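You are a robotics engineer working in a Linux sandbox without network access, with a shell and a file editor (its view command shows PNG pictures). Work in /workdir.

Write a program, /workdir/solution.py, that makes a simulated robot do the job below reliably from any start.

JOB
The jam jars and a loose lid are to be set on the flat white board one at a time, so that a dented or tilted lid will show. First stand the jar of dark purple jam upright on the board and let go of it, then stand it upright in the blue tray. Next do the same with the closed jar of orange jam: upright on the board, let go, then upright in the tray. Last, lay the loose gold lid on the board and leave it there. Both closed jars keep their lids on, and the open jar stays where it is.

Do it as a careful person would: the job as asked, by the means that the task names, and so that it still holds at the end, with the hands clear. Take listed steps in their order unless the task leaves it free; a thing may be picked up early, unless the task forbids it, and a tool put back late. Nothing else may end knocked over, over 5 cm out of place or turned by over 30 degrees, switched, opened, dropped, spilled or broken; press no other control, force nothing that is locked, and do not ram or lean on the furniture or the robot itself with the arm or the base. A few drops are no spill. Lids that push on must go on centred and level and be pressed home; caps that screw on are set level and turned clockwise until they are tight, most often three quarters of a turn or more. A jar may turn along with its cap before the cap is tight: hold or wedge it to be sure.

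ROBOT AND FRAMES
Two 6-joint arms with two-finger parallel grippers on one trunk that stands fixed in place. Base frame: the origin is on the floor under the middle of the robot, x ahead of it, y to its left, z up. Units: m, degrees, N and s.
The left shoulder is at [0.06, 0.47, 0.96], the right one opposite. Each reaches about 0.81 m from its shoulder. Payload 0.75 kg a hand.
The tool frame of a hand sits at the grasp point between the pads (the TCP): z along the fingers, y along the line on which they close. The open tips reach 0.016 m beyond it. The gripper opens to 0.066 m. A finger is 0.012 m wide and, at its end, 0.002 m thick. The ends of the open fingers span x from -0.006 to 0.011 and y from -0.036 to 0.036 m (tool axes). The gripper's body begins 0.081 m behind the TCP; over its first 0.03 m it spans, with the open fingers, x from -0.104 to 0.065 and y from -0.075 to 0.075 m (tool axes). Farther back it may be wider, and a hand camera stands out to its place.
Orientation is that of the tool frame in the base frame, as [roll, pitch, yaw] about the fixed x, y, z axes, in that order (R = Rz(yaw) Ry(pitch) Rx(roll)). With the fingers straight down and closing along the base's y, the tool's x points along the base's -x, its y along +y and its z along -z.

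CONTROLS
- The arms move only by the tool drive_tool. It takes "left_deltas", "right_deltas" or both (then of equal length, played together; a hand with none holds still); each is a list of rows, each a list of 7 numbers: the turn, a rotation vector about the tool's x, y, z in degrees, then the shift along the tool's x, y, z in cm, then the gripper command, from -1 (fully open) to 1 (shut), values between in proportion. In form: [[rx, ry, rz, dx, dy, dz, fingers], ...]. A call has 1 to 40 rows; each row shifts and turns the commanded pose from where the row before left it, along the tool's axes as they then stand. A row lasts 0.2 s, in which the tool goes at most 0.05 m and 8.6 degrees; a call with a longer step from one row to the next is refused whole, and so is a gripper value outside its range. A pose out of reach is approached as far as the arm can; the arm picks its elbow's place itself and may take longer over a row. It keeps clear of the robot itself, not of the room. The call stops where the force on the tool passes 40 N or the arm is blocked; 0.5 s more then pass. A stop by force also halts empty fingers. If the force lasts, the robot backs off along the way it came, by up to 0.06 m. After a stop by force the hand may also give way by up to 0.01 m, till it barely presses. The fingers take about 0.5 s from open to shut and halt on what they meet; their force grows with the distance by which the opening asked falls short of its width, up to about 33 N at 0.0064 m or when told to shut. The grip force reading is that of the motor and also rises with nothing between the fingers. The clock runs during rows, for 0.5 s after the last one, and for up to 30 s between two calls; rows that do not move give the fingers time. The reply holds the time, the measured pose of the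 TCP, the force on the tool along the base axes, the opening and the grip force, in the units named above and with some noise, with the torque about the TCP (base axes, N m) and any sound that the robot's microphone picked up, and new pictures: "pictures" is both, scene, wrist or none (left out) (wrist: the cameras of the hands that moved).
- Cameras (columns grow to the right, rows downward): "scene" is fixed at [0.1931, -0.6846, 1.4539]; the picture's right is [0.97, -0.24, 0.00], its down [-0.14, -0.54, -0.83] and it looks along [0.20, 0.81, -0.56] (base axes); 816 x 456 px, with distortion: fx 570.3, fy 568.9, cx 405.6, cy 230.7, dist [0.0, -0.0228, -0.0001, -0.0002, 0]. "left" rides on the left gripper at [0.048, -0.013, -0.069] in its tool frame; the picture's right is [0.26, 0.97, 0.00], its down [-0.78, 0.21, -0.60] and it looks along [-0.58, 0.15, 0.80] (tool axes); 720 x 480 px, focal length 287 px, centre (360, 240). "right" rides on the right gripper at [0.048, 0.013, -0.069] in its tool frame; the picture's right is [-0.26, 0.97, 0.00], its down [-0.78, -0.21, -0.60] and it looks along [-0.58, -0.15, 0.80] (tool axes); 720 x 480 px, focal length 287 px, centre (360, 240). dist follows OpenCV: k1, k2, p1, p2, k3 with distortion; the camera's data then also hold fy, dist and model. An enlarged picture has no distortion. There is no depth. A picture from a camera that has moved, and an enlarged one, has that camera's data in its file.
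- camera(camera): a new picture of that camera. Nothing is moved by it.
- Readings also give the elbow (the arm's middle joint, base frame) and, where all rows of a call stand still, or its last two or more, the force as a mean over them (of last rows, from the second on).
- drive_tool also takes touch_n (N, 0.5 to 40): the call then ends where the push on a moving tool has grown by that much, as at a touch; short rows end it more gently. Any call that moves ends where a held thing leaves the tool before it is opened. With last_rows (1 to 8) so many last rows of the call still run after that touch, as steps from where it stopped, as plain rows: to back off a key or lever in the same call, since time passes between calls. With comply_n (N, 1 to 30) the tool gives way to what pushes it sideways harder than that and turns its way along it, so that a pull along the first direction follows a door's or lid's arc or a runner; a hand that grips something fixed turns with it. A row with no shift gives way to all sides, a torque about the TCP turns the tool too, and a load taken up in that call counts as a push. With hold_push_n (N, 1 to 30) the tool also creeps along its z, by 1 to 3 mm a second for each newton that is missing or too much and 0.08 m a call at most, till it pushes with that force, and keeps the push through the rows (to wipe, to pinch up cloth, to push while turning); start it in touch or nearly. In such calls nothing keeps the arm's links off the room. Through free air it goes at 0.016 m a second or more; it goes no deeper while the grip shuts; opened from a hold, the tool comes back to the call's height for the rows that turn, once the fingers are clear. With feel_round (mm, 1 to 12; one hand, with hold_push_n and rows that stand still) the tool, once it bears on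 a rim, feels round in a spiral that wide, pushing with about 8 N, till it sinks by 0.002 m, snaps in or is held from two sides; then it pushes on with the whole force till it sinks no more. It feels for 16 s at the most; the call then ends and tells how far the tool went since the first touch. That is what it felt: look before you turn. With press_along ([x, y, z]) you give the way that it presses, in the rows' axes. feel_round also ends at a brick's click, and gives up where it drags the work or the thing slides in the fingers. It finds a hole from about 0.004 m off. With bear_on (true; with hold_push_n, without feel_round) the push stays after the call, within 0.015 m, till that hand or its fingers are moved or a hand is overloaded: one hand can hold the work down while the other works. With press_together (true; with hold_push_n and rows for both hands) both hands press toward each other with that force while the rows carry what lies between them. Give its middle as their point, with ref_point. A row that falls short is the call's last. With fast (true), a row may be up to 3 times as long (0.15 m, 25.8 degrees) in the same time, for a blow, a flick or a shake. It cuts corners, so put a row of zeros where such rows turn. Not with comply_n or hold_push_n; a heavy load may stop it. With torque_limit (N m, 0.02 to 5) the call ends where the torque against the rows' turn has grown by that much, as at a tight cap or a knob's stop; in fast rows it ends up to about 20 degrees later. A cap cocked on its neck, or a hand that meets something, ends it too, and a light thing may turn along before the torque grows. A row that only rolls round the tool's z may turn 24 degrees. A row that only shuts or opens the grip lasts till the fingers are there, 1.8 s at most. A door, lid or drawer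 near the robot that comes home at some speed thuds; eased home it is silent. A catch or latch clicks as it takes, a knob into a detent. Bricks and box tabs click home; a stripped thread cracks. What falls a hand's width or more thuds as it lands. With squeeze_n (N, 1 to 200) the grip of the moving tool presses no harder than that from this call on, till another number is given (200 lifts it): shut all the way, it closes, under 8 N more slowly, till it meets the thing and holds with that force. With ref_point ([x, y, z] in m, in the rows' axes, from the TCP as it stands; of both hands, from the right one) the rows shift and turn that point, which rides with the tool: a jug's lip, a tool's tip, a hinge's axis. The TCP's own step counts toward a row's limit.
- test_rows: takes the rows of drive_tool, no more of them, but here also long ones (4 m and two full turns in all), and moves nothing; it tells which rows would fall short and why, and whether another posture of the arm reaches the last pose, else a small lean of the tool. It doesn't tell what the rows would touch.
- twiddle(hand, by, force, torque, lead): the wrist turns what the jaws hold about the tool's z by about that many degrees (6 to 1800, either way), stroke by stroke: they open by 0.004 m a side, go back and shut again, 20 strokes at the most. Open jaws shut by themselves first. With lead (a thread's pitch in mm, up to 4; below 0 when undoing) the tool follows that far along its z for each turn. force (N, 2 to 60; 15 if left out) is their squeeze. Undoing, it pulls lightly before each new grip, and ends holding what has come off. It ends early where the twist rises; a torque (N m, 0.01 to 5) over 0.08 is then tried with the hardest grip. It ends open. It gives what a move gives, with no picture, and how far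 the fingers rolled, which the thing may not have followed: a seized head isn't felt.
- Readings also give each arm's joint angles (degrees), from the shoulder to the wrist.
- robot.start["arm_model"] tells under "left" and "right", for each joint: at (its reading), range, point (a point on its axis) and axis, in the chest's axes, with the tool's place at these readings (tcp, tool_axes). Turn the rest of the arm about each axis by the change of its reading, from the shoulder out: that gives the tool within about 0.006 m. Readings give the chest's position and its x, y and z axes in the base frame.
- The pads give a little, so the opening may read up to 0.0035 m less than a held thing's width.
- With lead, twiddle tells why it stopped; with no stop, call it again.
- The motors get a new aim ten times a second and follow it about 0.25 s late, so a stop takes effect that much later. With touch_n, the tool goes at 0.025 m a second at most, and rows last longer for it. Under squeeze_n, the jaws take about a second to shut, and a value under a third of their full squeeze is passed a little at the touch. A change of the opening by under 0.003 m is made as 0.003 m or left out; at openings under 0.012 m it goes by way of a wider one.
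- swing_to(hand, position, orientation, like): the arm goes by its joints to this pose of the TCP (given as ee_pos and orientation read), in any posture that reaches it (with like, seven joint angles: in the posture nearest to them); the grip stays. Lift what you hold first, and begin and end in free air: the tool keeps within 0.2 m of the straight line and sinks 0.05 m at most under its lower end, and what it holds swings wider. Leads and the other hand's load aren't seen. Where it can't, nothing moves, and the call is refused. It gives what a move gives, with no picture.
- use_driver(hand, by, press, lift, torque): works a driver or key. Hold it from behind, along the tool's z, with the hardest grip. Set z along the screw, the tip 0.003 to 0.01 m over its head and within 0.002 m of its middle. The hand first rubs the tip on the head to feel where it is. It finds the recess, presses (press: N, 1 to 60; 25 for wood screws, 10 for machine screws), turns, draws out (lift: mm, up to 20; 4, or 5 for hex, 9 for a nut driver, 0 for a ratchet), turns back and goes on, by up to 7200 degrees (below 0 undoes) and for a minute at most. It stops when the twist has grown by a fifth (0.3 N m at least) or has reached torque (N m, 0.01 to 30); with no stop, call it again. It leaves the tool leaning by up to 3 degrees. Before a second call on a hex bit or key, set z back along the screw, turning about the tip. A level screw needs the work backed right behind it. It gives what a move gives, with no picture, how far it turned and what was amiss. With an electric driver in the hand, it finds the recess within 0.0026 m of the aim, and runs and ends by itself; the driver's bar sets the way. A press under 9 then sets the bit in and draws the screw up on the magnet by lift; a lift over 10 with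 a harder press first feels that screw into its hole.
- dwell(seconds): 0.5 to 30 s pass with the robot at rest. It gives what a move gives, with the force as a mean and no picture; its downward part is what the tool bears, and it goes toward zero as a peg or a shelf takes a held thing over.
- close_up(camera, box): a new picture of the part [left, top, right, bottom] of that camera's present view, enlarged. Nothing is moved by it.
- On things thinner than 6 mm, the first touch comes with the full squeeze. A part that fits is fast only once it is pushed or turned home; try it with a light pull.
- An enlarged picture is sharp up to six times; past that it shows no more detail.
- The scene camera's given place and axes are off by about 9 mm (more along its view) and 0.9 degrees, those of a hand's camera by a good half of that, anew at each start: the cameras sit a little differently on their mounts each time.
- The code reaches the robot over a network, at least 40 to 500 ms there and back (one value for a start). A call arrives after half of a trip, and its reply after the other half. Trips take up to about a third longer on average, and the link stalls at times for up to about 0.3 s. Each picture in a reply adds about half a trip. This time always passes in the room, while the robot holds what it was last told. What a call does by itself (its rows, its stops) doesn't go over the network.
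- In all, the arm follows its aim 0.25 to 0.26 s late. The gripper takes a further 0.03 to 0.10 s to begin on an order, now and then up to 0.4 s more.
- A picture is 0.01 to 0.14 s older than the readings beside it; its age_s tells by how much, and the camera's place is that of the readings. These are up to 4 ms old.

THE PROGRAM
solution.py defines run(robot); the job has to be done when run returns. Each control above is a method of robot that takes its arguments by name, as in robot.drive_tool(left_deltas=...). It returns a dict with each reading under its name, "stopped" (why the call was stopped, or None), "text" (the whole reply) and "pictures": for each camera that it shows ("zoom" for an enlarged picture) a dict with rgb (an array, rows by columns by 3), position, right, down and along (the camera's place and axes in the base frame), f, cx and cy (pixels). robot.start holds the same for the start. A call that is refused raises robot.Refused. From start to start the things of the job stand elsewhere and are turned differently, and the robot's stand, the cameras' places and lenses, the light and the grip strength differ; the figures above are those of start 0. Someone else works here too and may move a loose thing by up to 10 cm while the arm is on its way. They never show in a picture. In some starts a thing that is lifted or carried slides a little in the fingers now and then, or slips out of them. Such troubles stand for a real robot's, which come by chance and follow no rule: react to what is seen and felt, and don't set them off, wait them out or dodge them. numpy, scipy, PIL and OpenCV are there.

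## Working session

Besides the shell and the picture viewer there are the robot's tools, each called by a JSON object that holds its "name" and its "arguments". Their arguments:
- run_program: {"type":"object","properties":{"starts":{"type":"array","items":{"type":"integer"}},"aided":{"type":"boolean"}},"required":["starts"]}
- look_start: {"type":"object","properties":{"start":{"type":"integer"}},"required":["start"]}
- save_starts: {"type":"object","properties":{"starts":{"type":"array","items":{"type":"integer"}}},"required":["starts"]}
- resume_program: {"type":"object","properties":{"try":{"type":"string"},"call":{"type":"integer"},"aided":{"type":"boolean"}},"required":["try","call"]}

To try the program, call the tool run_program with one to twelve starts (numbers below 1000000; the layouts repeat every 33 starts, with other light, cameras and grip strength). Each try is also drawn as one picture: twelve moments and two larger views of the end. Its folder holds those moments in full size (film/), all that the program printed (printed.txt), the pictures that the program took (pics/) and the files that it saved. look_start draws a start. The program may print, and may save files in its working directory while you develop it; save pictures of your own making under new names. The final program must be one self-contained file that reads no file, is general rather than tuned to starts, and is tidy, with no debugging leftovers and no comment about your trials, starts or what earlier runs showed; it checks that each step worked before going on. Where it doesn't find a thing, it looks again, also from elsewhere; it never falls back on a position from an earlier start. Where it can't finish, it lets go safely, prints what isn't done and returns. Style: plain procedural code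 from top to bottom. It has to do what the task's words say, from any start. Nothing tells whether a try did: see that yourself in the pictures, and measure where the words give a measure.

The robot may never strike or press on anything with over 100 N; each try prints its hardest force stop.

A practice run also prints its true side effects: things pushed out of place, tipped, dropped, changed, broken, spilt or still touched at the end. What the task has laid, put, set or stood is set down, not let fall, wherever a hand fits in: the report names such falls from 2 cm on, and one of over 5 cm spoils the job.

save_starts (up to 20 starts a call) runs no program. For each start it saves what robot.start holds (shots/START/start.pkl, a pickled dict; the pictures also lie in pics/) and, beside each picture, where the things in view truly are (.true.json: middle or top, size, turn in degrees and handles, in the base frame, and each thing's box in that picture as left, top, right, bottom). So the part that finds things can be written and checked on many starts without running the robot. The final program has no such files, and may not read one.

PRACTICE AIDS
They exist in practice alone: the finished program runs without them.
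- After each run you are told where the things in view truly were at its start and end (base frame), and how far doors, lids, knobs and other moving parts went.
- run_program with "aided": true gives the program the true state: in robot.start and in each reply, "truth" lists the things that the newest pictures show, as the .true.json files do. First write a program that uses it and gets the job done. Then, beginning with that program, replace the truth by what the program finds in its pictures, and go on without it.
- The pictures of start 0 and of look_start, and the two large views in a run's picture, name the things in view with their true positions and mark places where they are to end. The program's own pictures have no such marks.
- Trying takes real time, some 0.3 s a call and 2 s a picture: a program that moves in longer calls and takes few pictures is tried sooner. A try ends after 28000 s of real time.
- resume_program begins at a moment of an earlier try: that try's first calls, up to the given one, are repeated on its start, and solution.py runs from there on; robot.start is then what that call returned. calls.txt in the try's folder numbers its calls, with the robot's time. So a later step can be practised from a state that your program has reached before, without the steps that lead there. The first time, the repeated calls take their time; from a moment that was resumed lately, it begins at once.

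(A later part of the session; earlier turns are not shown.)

{"name": "run_program", "arguments": {"starts": [20,21,22,23,24,25,26,27,28,29,30,31]}}

```text
start 20: the program ran to its end; ended at 450 s after 364 calls; force stops 0; side effects: none; picture: runs/014_start20/film.png
truly, at the start (base frame, m): blueberry jam jar middle [0.318, 0.226, 0.891], turned -57.0 degrees; melamine offcut middle [0.304, 0.058, 0.847], turned 121.0 degrees; hardware kit tray middle [0.533, 0.05, 0.859], turned -11.0 degrees; apricot jam jar middle [0.348, -0.099, 0.891], turned 109.0 degrees; lid middle [0.34, -0.22, 0.847], turned 90.0 degrees; lid middle [0.318, 0.226, 0.939], turned -57.0 degrees; lid middle [0.348, -0.099, 0.939], turned 109.0 degrees; apricot jam jar middle [0.443, -0.21, 0.891], turned -10.0 degrees; fan heater heat dial middle [0.48, 0.585, 1.073], turned to 0.0 degrees (shut 0.0, open 120.0)
truly, at the end (base frame, m): blueberry jam jar middle [0.523, 0.101, 0.895], turned -52.0 degrees; melamine offcut middle [0.304, 0.058, 0.847], turned 121.0 degrees; hardware kit tray middle [0.533, 0.05, 0.859], turned -11.0 degrees; apricot jam jar middle [0.472, -0.014, 0.895], turned 102.0 degrees; lid middle [0.305, 0.06, 0.862], turned 114.0 degrees; apricot jam jar middle [0.443, -0.21, 0.891], turned -10.0 degrees; fan heater heat dial middle [0.48, 0.585, 1.073], turned to 0.0 degrees (shut 0.0, open 120.0); lid middle [0.523, 0.101, 0.943], turned -52.0 degrees; lid middle [0.472, -0.014, 0.943], turned 102.0 degrees
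truly, parts that move: fan heater heat dial turns from 0 (shut) to 120 (open) degrees: 0 at the start, 0 to 0 on the way, 0 at the end; cutlery unit top drawer slides from 0 (shut) to 400 (open) mm: 0 at the start, 0 to 0 on the way, 0 at the end; vanity unit right door turns from 0 (shut) to 100 (open) degrees: 0 at the start, 0 to 0 on the way, 0 at the end; vanity unit left door turns from 0 (shut) to 100 (open) degrees: 0 at the start, 0 to 0 on the way, 0 at the end
Done.

start 21: the program ran to its end; ended at 515 s after 424 calls; force stops 0; side effects: none; picture: runs/014_start21/film.png
truly, at the start (base frame, m): blueberry jam jar middle [0.407, 0.352, 0.891], turned -54.0 degrees; melamine offcut middle [0.355, 0.104, 0.847], turned -125.0 degrees; hardware kit tray middle [0.641, 0.176, 0.859], turned 145.0 degrees; apricot jam jar middle [0.389, -0.044, 0.891], turned -64.0 degrees; lid middle [0.39, -0.17, 0.847], turned 90.0 degrees; lid middle [0.389, -0.044, 0.939], turned -64.0 degrees; lid middle [0.407, 0.352, 0.939], turned -54.0 degrees; apricot jam jar middle [0.493, -0.164, 0.891], turned -60.0 degrees
truly, at the end (base frame, m): blueberry jam jar middle [0.65, 0.265, 0.895], turned -54.0 degrees; melamine offcut middle [0.355, 0.104, 0.847], turned -125.0 degrees; hardware kit tray middle [0.641, 0.176, 0.859], turned 145.0 degrees; apricot jam jar middle [0.56, 0.139, 0.895], turned -36.0 degrees; lid middle [0.359, 0.105, 0.862], turned 122.0 degrees; apricot jam jar middle [0.493, -0.164, 0.891], turned -60.0 degrees; lid middle [0.56, 0.139, 0.943], turned -36.0 degrees; fan heater heat dial middle [0.53, 0.635, 1.073], turned to 0.0 degrees (shut 0.0, open 120.0); cleaning sponge middle [0.46, -0.52, 0.856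]
truly, parts that move: fan heater heat dial turns from 0 (shut) to 120 (open) degrees: 0 at the start, 0 to 0 on the way, 0 at the end; cutlery unit top drawer slides from 0 (shut) to 400 (open) mm: 0 at the start, 0 to 0 on the way, 0 at the end; vanity unit right door turns from 0 (shut) to 100 (open) degrees: 0 at the start, 0 to 0 on the way, 0 at the end; vanity unit left door turns from 0 (shut) to 100 (open) degrees: 0 at the start, 0 to 0 on the way, 0 at the end
Done.

start 22: the program ran to its end; ended at 395 s after 398 calls; force stops 0; side effects: none; picture: runs/014_start22/film.png
truly, at the start (base frame, m): blueberry jam jar middle [0.36, 0.148, 0.891], turned 96.0 degrees; melamine offcut middle [0.348, 0.012, 0.847], turned 70.0 degrees; hardware kit tray middle [0.589, 0.138, 0.859], turned -158.0 degrees; apricot jam jar middle [0.407, -0.13, 0.891], turned 4.0 degrees; lid middle [0.39, -0.22, 0.847], turned 90.0 degrees; lid middle [0.36, 0.148, 0.939], turned 96.0 degrees; lid middle [0.407, -0.13, 0.939], turned 4.0 degrees; apricot jam jar middle [0.552, -0.278, 0.891], turned -180.0 degrees
truly, at the end (base frame, m): blueberry jam jar middle [0.586, 0.218, 0.895], turned 117.0 degrees; melamine offcut middle [0.348, 0.012, 0.847], turned 70.0 degrees; hardware kit tray middle [0.589, 0.138, 0.859], turned -158.0 degrees; apricot jam jar middle [0.557, 0.095, 0.895], turned 52.0 degrees; lid middle [0.35, 0.013, 0.862], turned 113.0 degrees; fan heater heat dial middle [0.53, 0.585, 1.073], turned to 0.0 degrees (shut 0.0, open 120.0); lid middle [0.586, 0.218, 0.943], turned 117.0 degrees; apricot jam jar middle [0.552, -0.278, 0.891], turned -180.0 degrees; lid middle [0.557, 0.095, 0.943], turned 52.0 degrees
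truly, parts that move: fan heater heat dial turns from 0 (shut) to 120 (open) degrees: 0 at the start, 0 to 0 on the way, 0 at the end; cutlery unit top drawer slides from 0 (shut) to 400 (open) mm: 0 at the start, 0 to 0 on the way, 0 at the end; vanity unit right door turns from 0 (shut) to 100 (open) degrees: 0 at the start, 0 to 0 on the way, 0 at the end; vanity unit left door turns from 0 (shut) to 100 (open) degrees: 0 at the start, 0 to 0 on the way, 0 at the end
Done.

start 23: the program ran to its end; ended at 406 s after 380 calls; force stops 0; side effects: none; picture: runs/014_start23/film.png
truly, at the start (base frame, m): blueberry jam jar middle [0.347, 0.22, 0.891], turned 123.0 degrees; melamine offcut middle [0.299, 0.05, 0.847], turned -6.0 degrees; hardware kit tray middle [0.579, 0.076, 0.859], turned -15.0 degrees; apricot jam jar middle [0.368, -0.107, 0.891], turned -95.0 degrees; lid middle [0.34, -0.22, 0.847], turned 90.0 degrees; lid middle [0.347, 0.22, 0.939], turned 123.0 degrees; lid middle [0.368, -0.107, 0.939], turned -96.0 degrees; apricot jam jar middle [0.452, -0.22, 0.891], turned -98.0 degrees
truly, at the end (base frame, m): blueberry jam jar middle [0.557, 0.162, 0.895], turned 132.0 degrees; melamine offcut middle [0.299, 0.05, 0.847], turned -6.0 degrees; hardware kit tray middle [0.579, 0.076, 0.859], turned -15.0 degrees; apricot jam jar middle [0.525, 0.038, 0.895], turned -65.0 degrees; lid middle [0.3, 0.05, 0.862], turned 114.0 degrees; apricot jam jar middle [0.452, -0.22, 0.891], turned -98.0 degrees; lid middle [0.557, 0.162, 0.943], turned 132.0 degrees; lid middle [0.525, 0.038, 0.943], turned -65.0 degrees
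truly, parts that move: fan heater heat dial turns from 0 (shut) to 120 (open) degrees: 0 at the start, 0 to 0 on the way, 0 at the end; cutlery unit top drawer slides from 0 (shut) to 400 (open) mm: 0 at the start, 0 to 0 on the way, 0 at the end; vanity unit right door turns from 0 (shut) to 100 (open) degrees: 0 at the start, 0 to 0 on the way, 0 at the end; vanity unit left door turns from 0 (shut) to 100 (open) degrees: 0 at the start, 0 to 0 on the way, 0 at the end
Done.

start 24: the program ran to its end; ended at 447 s after 385 calls; force stops 0; side effects: none; picture: runs/014_start24/film.png
truly, at the start (base frame, m): blueberry jam jar middle [0.368, 0.263, 0.891], turned -70.0 degrees; melamine offcut middle [0.331, 0.07, 0.847], turned -107.0 degrees; hardware kit tray middle [0.556, 0.031, 0.859], turned -178.0 degrees; apricot jam jar middle [0.359, -0.09, 0.891], turned 78.0 degrees; lid middle [0.39, -0.22, 0.847], turned 90.0 degrees; lid middle [0.359, -0.09, 0.939], turned 78.0 degrees; lid middle [0.368, 0.263, 0.939], turned -70.0 degrees; apricot jam jar middle [0.541, -0.235, 0.891], turned 135.0 degrees
truly, at the end (base frame, m): blueberry jam jar middle [0.531, 0.076, 0.895], turned -77.0 degrees; melamine offcut middle [0.331, 0.07, 0.847], turned -107.0 degrees; hardware kit tray middle [0.556, 0.031, 0.859], turned -178.0 degrees; apricot jam jar middle [0.513, -0.044, 0.895], turned 70.0 degrees; lid middle [0.333, 0.074, 0.862], turned 114.0 degrees; fan heater heat dial middle [0.53, 0.585, 1.073], turned to 0.0 degrees (shut 0.0, open 120.0); apricot jam jar middle [0.541, -0.235, 0.891], turned 135.0 degrees; lid middle [0.531, 0.076, 0.943], turned -77.0 degrees; lid middle [0.513, -0.044, 0.943], turned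 70.0 degrees
truly, parts that move: fan heater heat dial turns from 0 (shut) to 120 (open) degrees: 0 at the start, 0 to 0 on the way, 0 at the end; cutlery unit top drawer slides from 0 (shut) to 400 (open) mm: 0 at the start, 0 to 0 on the way, 0 at the end; vanity unit right door turns from 0 (shut) to 100 (open) degrees: 0 at the start, 0 to 0 on the way, 0 at the end; vanity unit left door turns from 0 (shut) to 100 (open) degrees: 0 at the start, 0 to 0 on the way, 0 at the end
Done.

start 25: the program ran to its end; ended at 732 s after 683 calls; force stops 0; side effects: none; picture: runs/014_start25/film.png
truly, at the start (base frame, m): blueberry jam jar middle [0.436, 0.295, 0.891], turned -146.0 degrees; melamine offcut middle [0.322, 0.136, 0.847], turned 79.0 degrees; hardware kit tray middle [0.564, 0.056, 0.859], turned -36.0 degrees; apricot jam jar middle [0.319, -0.091, 0.891], turned -42.0 degrees; lid middle [0.34, -0.22, 0.847], turned 90.0 degrees; lid middle [0.319, -0.091, 0.939], turned -42.0 degrees; lid middle [0.436, 0.295, 0.939], turned -146.0 degrees; apricot jam jar middle [0.57, -0.249, 0.891], turned 137.0 degrees
truly, at the end (base frame, m): blueberry jam jar middle [0.579, 0.141, 0.895], turned -157.0 degrees; melamine offcut middle [0.322, 0.136, 0.847], turned 79.0 degrees; hardware kit tray middle [0.57, 0.055, 0.859], turned -34.0 degrees; apricot jam jar middle [0.487, 0.025, 0.895], turned 20.0 degrees; lid middle [0.323, 0.139, 0.862], turned 91.0 degrees; fan heater heat dial middle [0.48, 0.585, 1.073], turned to 0.0 degrees (shut 0.0, open 120.0); lid middle [0.579, 0.141, 0.943], turned -157.0 degrees; lid middle [0.487, 0.025, 0.943], turned 20.0 degrees; apricot jam jar middle [0.57, -0.249, 0.891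], turned 137.0 degrees
truly, parts that move: fan heater heat dial turns from 0 (shut) to 120 (open) degrees: 0 at the start, 0 to 0 on the way, 0 at the end; cutlery unit top drawer slides from 0 (shut) to 400 (open) mm: 0 at the start, 0 to 0 on the way, 0 at the end; vanity unit right door turns from 0 (shut) to 100 (open) degrees: 0 at the start, 0 to 0 on the way, 0 at the end; vanity unit left door turns from 0 (shut) to 100 (open) degrees: 0 at the start, 0 to 0 on the way, 0 at the end
Trying again: the purple lid does not come to rest on the board
Trying again: the purple lid does not come to rest on the board
Trying again: the left hand lost what it held
Done.

start 26: the program ran to its end; ended at 381 s after 378 calls; force stops 0; side effects: none; picture: runs/014_start26/film.png
truly, at the start (base frame, m): blueberry jam jar middle [0.375, 0.206, 0.891], turned 157.0 degrees; melamine offcut middle [0.346, 0.014, 0.847], turned -87.0 degrees; hardware kit tray middle [0.587, -0.006, 0.859], turned -24.0 degrees; apricot jam jar middle [0.378, -0.172, 0.891], turned -130.0 degrees; lid middle [0.39, -0.27, 0.847], turned 90.0 degrees; lid middle [0.378, -0.172, 0.939], turned -130.0 degrees; lid middle [0.375, 0.206, 0.939], turned 157.0 degrees; apricot jam jar middle [0.537, -0.326, 0.891], turned 98.0 degrees
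truly, at the end (base frame, m): blueberry jam jar middle [0.536, -0.063, 0.895], turned 120.0 degrees; melamine offcut middle [0.346, 0.014, 0.847], turned -86.0 degrees; hardware kit tray middle [0.587, -0.006, 0.859], turned -23.0 degrees; apricot jam jar middle [0.577, 0.077, 0.895], turned -91.0 degrees; lid middle [0.347, 0.018, 0.862], turned 118.0 degrees; apricot jam jar middle [0.537, -0.326, 0.891], turned 98.0 degrees; lid middle [0.536, -0.063, 0.943], turned 120.0 degrees; lid middle [0.577, 0.077, 0.943], turned -91.0 degrees
truly, parts that move: fan heater heat dial turns from 0 (shut) to 120 (open) degrees: 0 at the start, 0 to 0 on the way, 0 at the end; cutlery unit top drawer slides from 0 (shut) to 400 (open) mm: 0 at the start, 0 to 0 on the way, 0 at the end; vanity unit right door turns from 0 (shut) to 100 (open) degrees: 0 at the start, 0 to 0 on the way, 0 at the end; vanity unit left door turns from 0 (shut) to 100 (open) degrees: 0 at the start, 0 to 0 on the way, 0 at the end
Done.

start 27: the program ran to its end; ended at 383 s after 355 calls; force stops 0; side effects: none; picture: runs/014_start27/film.png
truly, at the start (base frame, m): blueberry jam jar middle [0.479, 0.296, 0.891], turned -13.0 degrees; melamine offcut middle [0.43, 0.05, 0.847], turned 90.0 degrees; hardware kit tray middle [0.672, 0.121, 0.859], turned 99.0 degrees; apricot jam jar middle [0.442, -0.087, 0.891], turned 129.0 degrees; lid middle [0.44, -0.22, 0.847], turned 90.0 degrees; lid middle [0.442, -0.087, 0.939], turned 129.0 degrees; lid middle [0.479, 0.296, 0.939], turned -13.0 degrees; apricot jam jar middle [0.561, -0.212, 0.891], turned 32.0 degrees
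truly, at the end (base frame, m): blueberry jam jar middle [0.641, 0.161, 0.895], turned -19.0 degrees; melamine offcut middle [0.43, 0.05, 0.847], turned 90.0 degrees; hardware kit tray middle [0.672, 0.121, 0.859], turned 99.0 degrees; apricot jam jar middle [0.603, 0.06, 0.895], turned 140.0 degrees; lid middle [0.432, 0.052, 0.862], turned 111.0 degrees; apricot jam jar middle [0.561, -0.212, 0.891], turned 32.0 degrees; fan heater heat dial middle [0.58, 0.585, 1.073], turned to 0.0 degrees (shut 0.0, open 120.0)
truly, parts that move: fan heater heat dial turns from 0 (shut) to 120 (open) degrees: 0 at the start, 0 to 0 on the way, 0 at the end; cutlery unit top drawer slides from 0 (shut) to 400 (open) mm: 0 at the start, 0 to 0 on the way, 0 at the end; vanity unit right door turns from 0 (shut) to 100 (open) degrees: 0 at the start, 0 to 0 on the way, 0 at the end; vanity unit left door turns from 0 (shut) to 100 (open) degrees: 0 at the start, 0 to 0 on the way, 0 at the end
Done.

start 28: the program ran to its end; ended at 541 s after 501 calls; force stops 0; side effects: none; picture: runs/014_start28/film.png
truly, at the start (base frame, m): blueberry jam jar middle [0.334, 0.189, 0.891], turned -2.0 degrees; melamine offcut middle [0.31, -0.018, 0.847], turned 69.0 degrees; hardware kit tray middle [0.565, 0.093, 0.859], turned -53.0 degrees; apricot jam jar middle [0.391, -0.17, 0.891], turned -163.0 degrees; lid middle [0.34, -0.27, 0.847], turned 90.0 degrees; lid middle [0.391, -0.17, 0.939], turned -163.0 degrees; lid middle [0.334, 0.189, 0.939], turned -2.0 degrees; apricot jam jar middle [0.498, -0.282, 0.891], turned 67.0 degrees
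truly, at the end (base frame, m): blueberry jam jar middle [0.582, 0.161, 0.895], turned 15.0 degrees; melamine offcut middle [0.309, -0.017, 0.847], turned 68.0 degrees; hardware kit tray middle [0.565, 0.093, 0.859], turned -53.0 degrees; apricot jam jar middle [0.502, 0.041, 0.895], turned 113.0 degrees; lid middle [0.313, -0.017, 0.862], turned 115.0 degrees; apricot jam jar middle [0.498, -0.282, 0.891], turned 67.0 degrees; lid middle [0.582, 0.161, 0.943], turned 15.0 degrees; lid middle [0.502, 0.041, 0.943], turned 113.0 degrees; fan heater middle [0.48, 0.6, 0.965], turned -90.0 degrees
truly, parts that move: fan heater heat dial turns from 0 (shut) to 120 (open) degrees: 0 at the start, 0 to 0 on the way, 0 at the end; cutlery unit top drawer slides from 0 (shut) to 400 (open) mm: 0 at the start, 0 to 0 on the way, 0 at the end; vanity unit right door turns from 0 (shut) to 100 (open) degrees: 0 at the start, 0 to 0 on the way, 0 at the end; vanity unit left door turns from 0 (shut) to 100 (open) degrees: 0 at the start, 0 to 0 on the way, -0 at the end
Trying again: the left hand lost what it held
Trying again: the left hand lost what it held
Done.

start 29: the program ran to its end; ended at 428 s after 383 calls; force stops 0; side effects: none; picture: runs/014_start29/film.png
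truly, at the start (base frame, m): blueberry jam jar middle [0.503, 0.314, 0.891], turned -32.0 degrees; melamine offcut middle [0.339, 0.128, 0.847], turned -4.0 degrees; hardware kit tray middle [0.554, 0.026, 0.859], turned -173.0 degrees; apricot jam jar middle [0.383, -0.023, 0.891], turned -11.0 degrees; lid middle [0.39, -0.17, 0.847], turned 90.0 degrees; lid middle [0.383, -0.023, 0.939], turned -11.0 degrees; lid middle [0.503, 0.314, 0.939], turned -32.0 degrees; apricot jam jar middle [0.629, -0.203, 0.891], turned -71.0 degrees
truly, at the end (base frame, m): blueberry jam jar middle [0.567, 0.102, 0.895], turned -47.0 degrees; melamine offcut middle [0.339, 0.128, 0.847], turned -4.0 degrees; hardware kit tray middle [0.554, 0.026, 0.859], turned -173.0 degrees; apricot jam jar middle [0.509, -0.011, 0.895], turned -11.0 degrees; lid middle [0.343, 0.133, 0.862], turned 101.0 degrees; lid middle [0.567, 0.102, 0.943], turned -47.0 degrees; cleaning sponge middle [0.46, -0.52, 0.856]; fan heater heat dial middle [0.53, 0.635, 1.073], turned to 0.0 degrees (shut 0.0, open 120.0); lid middle [0.509, -0.011, 0.943], turned -11.0 degrees
truly, parts that move: fan heater heat dial turns from 0 (shut) to 120 (open) degrees: 0 at the start, 0 to 0 on the way, 0 at the end; cutlery unit top drawer slides from 0 (shut) to 400 (open) mm: 0 at the start, 0 to 0 on the way, 0 at the end; vanity unit right door turns from 0 (shut) to 100 (open) degrees: 0 at the start, 0 to 0 on the way, 0 at the end; vanity unit left door turns from 0 (shut) to 100 (open) degrees: 0 at the start, 0 to 0 on the way, 0 at the end
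Done.

start 30: the program ran to its end; ended at 374 s after 368 calls; force stops 0; side effects: none; picture: runs/014_start30/film.png
truly, at the start (base frame, m): blueberry jam jar middle [0.406, 0.308, 0.891], turned 73.0 degrees; melamine offcut middle [0.332, 0.165, 0.847], turned -110.0 degrees; hardware kit tray middle [0.659, 0.192, 0.859], turned 64.0 degrees; apricot jam jar middle [0.43, -0.002, 0.891], turned 159.0 degrees; lid middle [0.39, -0.12, 0.847], turned 90.0 degrees; lid middle [0.406, 0.308, 0.939], turned 73.0 degrees; lid middle [0.43, -0.002, 0.939], turned 159.0 degrees; apricot jam jar middle [0.618, -0.17, 0.891], turned -33.0 degrees; fan heater middle [0.53, 0.75, 0.965], turned -90.0 degrees
truly, at the end (base frame, m): blueberry jam jar middle [0.614, 0.266, 0.895], turned 80.0 degrees; melamine offcut middle [0.332, 0.165, 0.847], turned -110.0 degrees; hardware kit tray middle [0.659, 0.192, 0.859], turned 64.0 degrees; apricot jam jar middle [0.618, 0.162, 0.895], turned -166.0 degrees; lid middle [0.335, 0.164, 0.862], turned 115.0 degrees; lid middle [0.614, 0.266, 0.943], turned 80.0 degrees; cleaning sponge middle [0.46, -0.47, 0.856]; lid middle [0.618, 0.162, 0.943], turned -166.0 degrees
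truly, parts that move: fan heater heat dial turns from 0 (shut) to 120 (open) degrees: 0 at the start, 0 to 0 on the way, 0 at the end; vanity unit right door turns from 0 (shut) to 100 (open) degrees: 0 at the start, 0 to 0 on the way, 0 at the end; cutlery unit top drawer slides from 0 (shut) to 400 (open) mm: 0 at the start, 0 to 0 on the way, 0 at the end; vanity unit left door turns from 0 (shut) to 100 (open) degrees: 0 at the start, 0 to 0 on the way, 0 at the end
Done.

start 31: the program ran to its end; ended at 388 s after 373 calls; force stops 0; side effects: none; picture: runs/014_start31/film.png
truly, at the start (base frame, m): blueberry jam jar middle [0.32, 0.313, 0.891], turned -100.0 degrees; melamine offcut middle [0.354, 0.167, 0.847], turned 146.0 degrees; hardware kit tray middle [0.613, 0.161, 0.859], turned 135.0 degrees; apricot jam jar middle [0.388, -0.079, 0.891], turned 22.0 degrees; lid middle [0.39, -0.17, 0.847], turned 90.0 degrees; lid middle [0.388, -0.079, 0.939], turned 22.0 degrees; lid middle [0.32, 0.313, 0.939], turned -100.0 degrees; apricot jam jar middle [0.535, -0.176, 0.891], turned 50.0 degrees
truly, at the end (base frame, m): blueberry jam jar middle [0.62, 0.229, 0.895], turned -93.0 degrees; melamine offcut middle [0.354, 0.167, 0.847], turned 146.0 degrees; hardware kit tray middle [0.613, 0.161, 0.859], turned 135.0 degrees; apricot jam jar middle [0.53, 0.136, 0.895], turned 55.0 degrees; lid middle [0.354, 0.172, 0.862], turned 89.0 degrees; lid middle [0.53, 0.136, 0.943], turned 55.0 degrees; apricot jam jar middle [0.535, -0.176, 0.891], turned 50.0 degrees; lid middle [0.62, 0.229, 0.943], turned -93.0 degrees; cleaning sponge middle [0.46, -0.52, 0.856]
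truly, parts that move: fan heater heat dial turns from 0 (shut) to 120 (open) degrees: 0 at the start, 0 to 0 on the way, 0 at the end; cutlery unit top drawer slides from 0 (shut) to 400 (open) mm: 0 at the start, 0 to 0 on the way, 0 at the end; vanity unit right door turns from 0 (shut) to 100 (open) degrees: 0 at the start, 0 to 0 on the way, 0 at the end; vanity unit left door turns from 0 (shut) to 100 (open) degrees: 0 at the start, 0 to 0 on the way, 0 at the end
Done.
```

```bash
cd /workdir; cp solution.py dev/solution_014.py; ls runs/014_start25 runs/014_start25/film; ls runs/014_start25/pics | wc -l; head -30 runs/014_start25/calls.txt
```

```text
runs/014_start25:
calls.txt
film
film.png
pics
printed.txt
solution.py

runs/014_start25/film:
00_0s.png
01_40s.png
02_64s.png
03_104s.png
04_133s.png
05_187s.png
06_231s.png
07_323s.png
08_399s.png
09_548s.png
10_640s.png
11_732s.png
456
1 1.9 s drive_tool
2 4.1 s drive_tool
3 5.0 s drive_tool
4 5.1 s camera
5 7.7 s drive_tool
6 8.5 s drive_tool
7 8.7 s camera
8 11.4 s drive_tool
9 12.3 s drive_tool
10 12.4 s camera
11 14.3 s drive_tool
12 15.2 s drive_tool
13 15.3 s camera
14 17.8 s drive_tool
15 18.6 s drive_tool
16 18.8 s camera
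17 21.5 s drive_tool
18 22.4 s drive_tool
19 22.5 s camera
20 24.6 s drive_tool
21 34.9 s drive_tool
22 35.8 s drive_tool
23 35.9 s camera
24 39.6 s drive_tool
25 40.5 s drive_tool
26 40.6 s camera
27 43.6 s drive_tool
28 44.5 s drive_tool
29 44.6 s camera
30 47.7 s drive_tool
```

View /workdir/runs/014_start25/film.png

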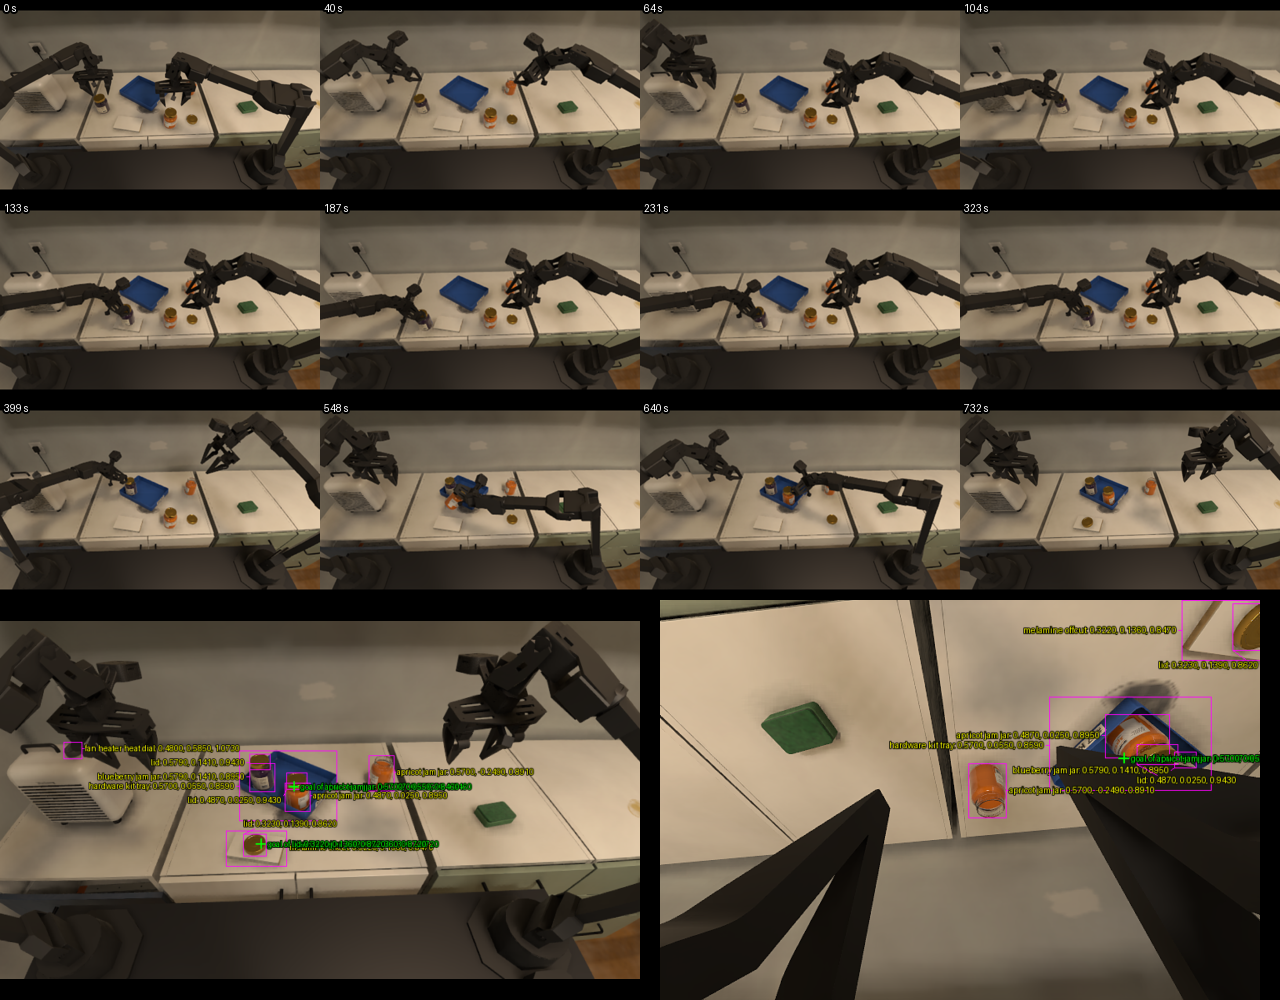

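```bash
cd /workdir; ls runs/014_start25/pics | head -8; cat runs/014_start25/pics/$(ls runs/014_start25/pics | grep json | sed -n 30p); echo; cat dev/harness.py; cat dev/replay.py | head -60; cat dev/rep.py
```

```text
000_left.json
000_left.png
000_right.json
000_right.png
000_scene.json
000_scene.png
004_left.json
004_left.png
{"position": [0.1668, -0.189, 1.187], "right": [-0.7838, 0.5935, 0.1829], "down": [0.3191, 0.1321, 0.9385], "along": [0.5328, 0.794, -0.2929], "f": 287.0, "cx": 360.0, "cy": 240.0, "age_s": 0.047}


# ---- development harness ----
import pickle as _pk, time as _tm, traceback as _tb
_T=[];_L=[];_G={'t':0,'truth':None}
def _f(x):
    if isinstance(x,np.ndarray): return str(np.round(x,4).tolist()) if x.size<13 and x.ndim==1 else f'<{x.shape}>'
    if isinstance(x,(float,np.floating)): return f'{x:.4f}'
    if isinstance(x,dict): return '<view>' if 'colour' in x else '' if 'robot' in x else '{'+', '.join(f'{k}:{_f(v)}' for k,v in x.items() if k not in('points','good','shown','poses','origin'))+'}'
    if isinstance(x,(list,tuple)): return '('+', '.join(_f(v) for v in x[:12])+')'
    return str(x)
def _say(s): _T.append(f"{_G['t']:.1f} {s}")
def _truth():
    T=_G['truth']
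    return ' ; '.join(f"{t['name'][:3]} {t['centre']} t{t.get('tilt')}" for t in T if t['name'][:3] in('blu','apr','lid','mel','har')) if T else ''
def _wrap(n,pre=False):
    g=globals();fn=g[n]
    def w(*a,**k):
        if pre: _say(f'>> {n} {_f(a)}')
        try: r=fn(*a,**k)
        except Exception as e: _say(f'!! {n} {e!r}'); raise
        _say(f"   {n} {_f(a) if not pre and n not in('adjust',) else ''} -> {_f(r)}")
        if n in('survey','grasp','deliver','lower','stands_on','recover','search'):
            _say('   things '+_f(a[0]['things'])); _say('   TRUTH '+_truth())
        if n=='survey': _say('   calib '+str({h:(a[0]['errors'][h]*([57.3]*7+[1e3]*3+[57.3]*3)).round(1).tolist() for h in HANDS})); _G['errors0']={h:a[0]['errors'][h].copy() for h in HANDS}; _G['nsurvey']=len([e for e in _L if e[0]=='pic'])
        if a and isinstance(a[0],dict) and 'robot' in a[0]: _G['state']=a[0]
        return r
    g[n]=w
for _n in('transfer','survey','grasp','deliver','carry_to','lower','recover','search','watch_goal','grasp_fallen','swing_upright','let_go'): _wrap(_n,True)
for _n in('plan_transfer','nearest_lid','lid_in_hand','stands_on','goal_in_view','calibrate_mount','note_lids','in_place','plan_righting','spot_in','find_jar','fit_jar'): _wrap(_n)
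class _R:
    def __init__(s,r): s.r=r; s.start=r.start; s.Refused=r.Refused; s.n=0
    def __getattr__(s,n):
        def c(**k):
            if _G['t']>_G.get('cap',850): raise RuntimeError('dev time cap')
            r=getattr(s.r,n)(**k); s.n+=1
            _G['t']=r.get('time_s',_G['t']); _G['truth']=r.get('truth',_G['truth'])
            if n=='drive_tool':
                h='left' if 'left_deltas' in k else 'right'; rows=np.array(k[h+'_deltas']); _G['read']={a:b for a,b in r.items() if a not in('pictures','text')}
                d=tool_pose(r,h)[1]@rows[:,3:6].sum(0)*10
                snd=[l for l in r['text'].split('\n') if 'sound' in l or 'hear' in l]
                _say(f"      #{s.n} {h[0]} cmd {np.round(d,1).tolist()} g{1 if rows[-1,6]>-.9 else -1} at {r[h+'_ee_pos']} F {r[h+'_force']} q {[round(r[h+'_joint angles'][j]) for j in(1,3,4,5)]} gap {r[h+'_finger_gap']} {r[h+'_grasp_force']} {r['stopped'] or ''} {snd or ''}")
                _L.append(('move',h,s.n,_G['read'],rows))
            if n=='camera':
                _say(f"      #{s.n} camera {k['camera']}"); st=_G.get('state')
                _L.append(('pic',k['camera'],s.n,{a:b for a,b in r['pictures'][k['camera']].items() if a!='rgb'},_G.get('read'),r.get('truth')))
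            return r
        return c
_run=run
def run(robot):
    t0=_tm.process_time()
    try: _run(_R(robot))
    except Exception: _say(_tb.format_exc()); print(_tb.format_exc()[-600:])
    st=_G.get('state') or {}
    _say(f'cpu {_tm.process_time()-t0:.0f}')
    open('trace.txt','w').write('\n'.join(_T)+'\n')
    _pk.dump(dict(log=_L,errors0=_G.get('errors0'),nsurvey=_G.get('nsurvey'),state={k:v for k,v in st.items() if k not in('robot','reading')},truth=robot.start.get('truth')),open('log.pkl','wb'))
import sys; sys.path.insert(0,'/workdir/dev')
from lg import *
class End(BaseException): pass
def replay(name):
    R=Run(name); src=open(R.d+'/solution.py').read(); src=src[:src.index('# ---- development')]
    g={}; exec(compile(src,'sol','exec'),g)
    st=pickle.load(open(f'/workdir/shots/{R.start}/start.pkl','rb'))
    for h in HANDS: st['pictures'][h]=dict(st['pictures'][h],rgb=np.array(Image.open(f'{R.d}/pics/000_{h}.png').convert('RGB')))
    it=iter(R.log); out=[]
    class F:
        start=st
        class Refused(Exception): pass
        def drive_tool(s,**k):
            e=next(it); h='left' if 'left_deltas' in k else 'right'
            if e[0]!='move' or e[1]!=h: print('diverged',e[:3]); raise End
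            out.append((h,e[2],np.array(k[h+'_deltas']),e[3])); return e[3]
        def camera(s,camera):
            e=next(it)
            if e[0]!='pic': print('diverged',e[:3]); raise End
            return {'pictures':{camera:R.pic(R.get(e[2]))}}
    try: g['run'](F())
    except End: pass
    pickle.dump(out,open(R.d+'/rows.pkl','wb'))
if __name__=='__main__': replay(sys.argv[1])
import sys,re,pickle,numpy as np
for run in sys.argv[1:]:
    L=open(f'/workdir/runs/{run}/trace.txt').read().split('\n'); print('==',run,L[-2]); cur=''; held=[]; t0=0; n=0
    for l in L:
        if ' cmd ' in l and '[0.0, 0.0, 0.0]' not in l: n+=1
        if '>> grasp_fallen' in l: cur=['FALLEN','x','0']; t0=float(l.split()[0]); held=[]; n=0; tg=(0,0)
        elif '>> grasp' in l: cur=re.sub(r'[(){}:]|hand|tilt|heading','',l.split('grasp')[1]).replace(', ',' ').split(); t0=float(l.split()[0]); held=[]; n=0
        if '   grasp ' in l: tg=(float(l.split()[0])-t0,n); n=0
        if '   carry_to ' in l: nc=n; n=0
        if 'lid_in_hand' in l and '->' in l: held.append(np.array(eval(l.split('->')[1]))*1000)
        if '   lower ' in l and held:
            H=np.array(held); print(f"  {t0:.0f} {cur[0][:3]} {cur[1][0]}{np.degrees(float(cur[2])):.0f} grasp {tg[0]:.0f}s/{tg[1]} carry {nc} lower {n} left {float(l.split('->')[1])*1000:.1f} held {H[0,[0,2]].round(1)} drift {(H[-1]-H[0])[[0,2]].round(1)} max {np.abs(H-H[0]).max():.1f}")
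        if '!!' in l or 'stands_on' in l and 'False' in l or 'stopped in' in l or 'sound' in l or 'hear' in l: print('    ',re.sub(r' +',' ',l)[:110])
```

```bash
cd /workdir; python3 - <<'E'
import json,glob,re
d='runs/014_start25'
T={int(l.split()[0]):float(l.split()[1]) for l in open(d+'/calls.txt')}
for f in sorted(glob.glob(d+'/pics/*_left.json')):
    n=int(f.split('/')[-1][:3]); j=json.load(open(f))
    if 85<T.get(n,0)<420: print(n,T.get(n),j['position'],j['along'])
E
```

```text
81 108.3 [0.2993, 0.3454, 1.0391] [0.8654, -0.2704, -0.4219]
86 113.6 [0.3349, 0.3294, 0.9964] [0.8678, -0.2705, -0.4168]
89 116.9 [0.3321, 0.3286, 1.0004] [0.87, -0.2712, -0.4118]
94 121.8 [0.3494, 0.3217, 0.9893] [0.8684, -0.2722, -0.4145]
97 124.8 [0.3601, 0.3166, 0.9834] [0.8671, -0.2717, -0.4176]
100 126.4 [0.3606, 0.3164, 0.9836] [0.8677, -0.2713, -0.4166]
104 130.5 [0.3598, 0.3169, 0.9974] [0.8681, -0.2711, -0.4159]
109 135.0 [0.3717, 0.2721, 1.0009] [0.8419, -0.3584, -0.4035]
113 138.7 [0.3661, 0.2253, 1.0125] [0.7962, -0.441, -0.4142]
118 143.5 [0.3454, 0.2014, 1.0122] [0.7554, -0.5073, -0.4149]
123 148.9 [0.2885, 0.1869, 1.0131] [0.6848, -0.5989, -0.4153]
128 154.2 [0.2654, 0.1852, 1.0129] [0.6536, -0.6372, -0.4084]
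130 155.2 [0.2651, 0.1855, 1.0129] [0.6533, -0.6372, -0.4088]
133 158.9 [0.2647, 0.187, 1.0134] [0.6457, -0.6386, -0.4187]
138 162.7 [0.2563, 0.2167, 1.0143] [0.6734, -0.6151, -0.41]
142 166.8 [0.243, 0.2609, 1.0145] [0.7133, -0.5724, -0.4045]
144 167.5 [0.2428, 0.2612, 1.0143] [0.7132, -0.5721, -0.405]
148 171.6 [0.2442, 0.2609, 1.0177] [0.713, -0.5716, -0.4061]
152 175.3 [0.26, 0.2144, 1.0141] [0.6749, -0.6135, -0.4101]
157 180.4 [0.2675, 0.1833, 1.0129] [0.6465, -0.6366, -0.4204]
159 181.4 [0.2676, 0.183, 1.0132] [0.6466, -0.6369, -0.4198]
162 184.8 [0.2665, 0.1808, 1.013] [0.646, -0.641, -0.4145]
167 189.5 [0.2917, 0.2179, 1.0089] [0.7187, -0.5544, -0.4197]
171 193.5 [0.2973, 0.2571, 1.0147] [0.7702, -0.4881, -0.4107]
175 198.4 [0.2505, 0.2994, 1.0141] [0.7828, -0.4758, -0.4009]
177 200.1 [0.2502, 0.2997, 1.0139] [0.7827, -0.4753, -0.4017]
181 203.7 [0.2484, 0.3018, 0.9984] [0.7704, -0.4778, -0.4221]
184 206.4 [0.2526, 0.2973, 0.9982] [0.7747, -0.477, -0.4151]
197 219.0 [0.2126, 0.329, 1.0332] [0.7776, -0.4754, -0.4115]
198 219.7 [0.2126, 0.3291, 1.0331] [0.7775, -0.4753, -0.4118]
205 228.0 [0.1959, 0.3443, 1.0455] [0.7801, -0.4693, -0.4138]
208 231.3 [0.2289, 0.3164, 0.9984] [0.7755, -0.4753, -0.4155]
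211 232.8 [0.2412, 0.3058, 0.9888] [0.7697, -0.4813, -0.4196]
215 236.7 [0.2516, 0.2973, 0.9831] [0.7714, -0.4822, -0.4154]
217 239.2 [0.2519, 0.297, 0.9835] [0.7746, -0.4781, -0.4141]
221 243.4 [0.2523, 0.2969, 1.0142] [0.7745, -0.4809, -0.4109]
225 247.7 [0.2613, 0.2424, 1.016] [0.7081, -0.5735, -0.4119]
230 251.9 [0.2667, 0.183, 1.013] [0.6445, -0.6421, -0.415]
232 252.9 [0.2669, 0.1826, 1.0134] [0.6445, -0.6426, -0.4142]
235 257.0 [0.2638, 0.1831, 1.0086] [0.6452, -0.6401, -0.4172]
240 261.4 [0.2539, 0.2194, 1.0095] [0.6674, -0.6146, -0.4205]
244 265.4 [0.2414, 0.2642, 1.0144] [0.7209, -0.5648, -0.4016]
246 267.3 [0.2412, 0.2645, 1.0143] [0.7208, -0.5644, -0.4024]
249 270.0 [0.2422, 0.2664, 1.0156] [0.7166, -0.5629, -0.4119]
254 275.6 [0.2572, 0.218, 1.0136] [0.6702, -0.6147, -0.4158]
258 279.1 [0.2659, 0.1757, 1.013] [0.6364, -0.6489, -0.4171]
260 282.0 [0.2661, 0.1753, 1.0133] [0.6365, -0.6495, -0.4162]
263 284.5 [0.2644, 0.1758, 1.0106] [0.6336, -0.6498, -0.4198]
267 289.2 [0.2524, 0.2189, 1.0105] [0.6733, -0.6115, -0.4157]
272 294.8 [0.2427, 0.266, 1.0132] [0.7169, -0.568, -0.4042]
276 298.5 [0.2261, 0.3171, 1.0132] [0.7693, -0.485, -0.4158]
278 300.4 [0.2258, 0.3174, 1.013] [0.7691, -0.4845, -0.4167]
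281 303.0 [0.2277, 0.3154, 0.9964] [0.7706, -0.4815, -0.4173]
285 306.7 [0.2409, 0.3123, 0.9977] [0.7822, -0.4603, -0.42]
296 318.8 [0.2024, 0.3433, 1.0337] [0.7864, -0.4655, -0.406]
297 319.7 [0.2024, 0.3433, 1.0336] [0.7863, -0.4654, -0.4063]
304 326.6 [0.1854, 0.3584, 1.0472] [0.7905, -0.4557, -0.4093]
308 331.2 [0.2153, 0.3325, 0.9995] [0.7812, -0.4652, -0.4163]
311 333.7 [0.2318, 0.3208, 0.9887] [0.7817, -0.4683, -0.412]
314 337.0 [0.241, 0.3129, 0.9828] [0.7798, -0.4665, -0.4174]
316 339.7 [0.242, 0.312, 0.983] [0.7818, -0.4645, -0.4161]
321 345.5 [0.242, 0.3125, 1.0142] [0.7851, -0.4664, -0.4075]
325 348.0 [0.248, 0.289, 1.0133] [0.7508, -0.5159, -0.4125]
329 352.5 [0.2592, 0.2425, 1.0139] [0.7043, -0.5775, -0.4129]
333 355.5 [0.2674, 0.1857, 1.0112] [0.6521, -0.6322, -0.4184]
347 368.8 [0.236, 0.2259, 1.0473] [0.644, -0.6401, -0.419]
355 378.8 [0.2158, 0.2473, 1.0451] [0.6921, -0.6877, -0.2189]
359 384.2 [0.2428, 0.2108, 0.9984] [0.6797, -0.7012, -0.2152]
362 386.8 [0.2427, 0.2144, 0.9964] [0.6817, -0.6981, -0.219]
365 389.4 [0.2526, 0.201, 0.9857] [0.6853, -0.6951, -0.2175]
368 393.4 [0.2613, 0.19, 0.9814] [0.6836, -0.6959, -0.22]
370 395.7 [0.2622, 0.1898, 0.9816] [0.6835, -0.6963, -0.2189]
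375 401.2 [0.2609, 0.1895, 0.9981] [0.6806, -0.7008, -0.2139]
379 407.6 [0.2833, 0.1886, 0.9979] [0.7135, -0.6683, -0.2106]
383 411.8 [0.338, 0.1835, 1.0177] [0.7748, -0.5927, -0.2197]
387 415.3 [0.3853, 0.181, 1.0194] [0.8183, -0.5296, -0.2236]
391 418.4 [0.4995, 0.1755, 1.0171] [0.8786, -0.424, -0.2198]
```

```bash
cd /workdir; ls runs/014_start25/pics | grep right.png | tr '\n' ' '; cat dev/mont.py; cat dev/lg.py
```

```text
000_right.png 015_right.png 019_right.png 022_right.png 032_right.png 040_right.png 059_right.png 066_right.png 075_right.png 105_right.png 110_right.png 114_right.png 119_right.png 124_right.png 129_right.png 134_right.png 139_right.png 143_right.png 149_right.png 153_right.png 158_right.png 163_right.png 168_right.png 172_right.png 176_right.png 199_right.png 222_right.png 226_right.png 231_right.png 236_right.png 241_right.png 245_right.png 250_right.png 255_right.png 259_right.png 264_right.png 269_right.png 273_right.png 277_right.png 298_right.png 322_right.png 326_right.png 330_right.png 334_right.png 350_right.png 376_right.png 380_right.png 384_right.png 388_right.png 392_right.png 416_right.png 458_right.png 463_right.png 467_right.png 471_right.png 475_right.png 492_right.png 514_right.png 518_right.png 531_right.png 535_right.png 539_right.png 543_right.png 547_right.png 551_right.png 555_right.png 564_right.png 566_right.png 569_right.png 572_right.png 575_right.png 595_right.png 596_right.png 604_right.png 607_right.png 610_right.png 613_right.png 616_right.png 620_right.png 625_right.png 629_right.png 646_right.png 655_right.png 658_right.png 661_right.png 664_right.png 667_right.png 669_right.png 672_right.png 676_right.png 681_right.png 685_right.png 689_right.png 693_right.png 697_right.png 701_right.png 714_right.png 725_right.png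 730_right.png import sys
from PIL import Image
# mont.py out cols scale files...
out,cols,sc=sys.argv[1],int(sys.argv[2]),float(sys.argv[3]); fs=sys.argv[4:]
ims=[Image.open(f).convert('RGB') for f in fs]
w=int(max(i.width for i in ims)*sc);h=int(max(i.height for i in ims)*sc)
W=Image.new('RGB',(w*cols,h*((len(ims)+cols-1)//cols)))
for k,i in enumerate(ims): W.paste(i.resize((int(i.width*sc),int(i.height*sc)),Image.LANCZOS),(w*(k%cols),h*(k//cols)))
W.save(out)
import sys; sys.path.insert(0,'/workdir/dev')
from ov import *
from PIL import Image
import os
def load_code():
    g={}
    exec(compile(open('/workdir/dev/vision.py').read()+open('/workdir/dev/act.py').read(),'code','exec'),g)
    return g
C=load_code(); globals().update({k:v for k,v in C.items() if not k.startswith('__')})
class Run:
    def __init__(s,d):
        s.d=d if d.startswith('/') else '/workdir/runs/'+d
        D=pickle.load(open(s.d+'/log.pkl','rb')); s.log=D['log']; s.state=D['state']; s.T0=D['truth']; s.ns=D.get('nsurvey') or 8; s.start=int(d.split('start')[1])
        s.state.setdefault('arms',None); s.state['arms']=s.state['arms'] or pickle.load(open(f'/workdir/shots/{s.start%33}/start.pkl','rb'))['arm_model']; s.state['errors']=D.get('errors0') or dict.fromkeys(HANDS,np.zeros(13))
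        fs=sorted((f for f in glob.glob(s.d+'/pics/*.png') if not os.path.basename(f).startswith('000')),key=lambda f:int(os.path.basename(f).split('_')[0]))
        P=[e for e in s.log if e[0]=='pic']
        assert len(P)==len(fs),(len(P),len(fs))
        s.P=[dict(n=e[2],hand=e[1],cam=e[3],read=e[4],truth=e[5],file=f) for e,f in zip(P,fs)]
    def pic(s,p): return dict(p['cam'],rgb=np.array(Image.open(p['file']).convert('RGB')))
    def get(s,n): return next(p for p in s.P if p['n']==n)
    def raw(s,p): return view_of(dict(s.state,errors=dict.fromkeys(HANDS,np.zeros(13))),p['hand'],s.pic(p),p['read'])
    def view(s,p): return view_of(s.state,p['hand'],s.pic(p),p['read'])
```

```bash
cd /workdir; P=runs/014_start25/pics; python3 dev/mont.py m.png 2 0.9 $P/124_right.png $P/129_right.png $P/134_right.png $P/139_right.png $P/143_right.png $P/149_right.png; sed -n 126,150p runs/014_start25/calls.txt
```

```text
126 151.2 s camera
127 151.7 s camera
128 154.2 s drive_tool
129 155.1 s drive_tool
130 155.2 s camera
131 155.7 s camera
132 158.1 s drive_tool
133 158.9 s drive_tool
134 159.1 s camera
135 159.6 s camera
136 160.6 s camera
137 161.9 s drive_tool
138 162.7 s drive_tool
139 162.9 s camera
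140 163.4 s camera
141 166.0 s drive_tool
142 166.8 s drive_tool
143 167.0 s camera
144 167.5 s camera
145 170.0 s drive_tool
146 170.9 s drive_tool
147 171.0 s camera
148 171.6 s camera
149 173.7 s drive_tool
150 174.6 s drive_tool
```

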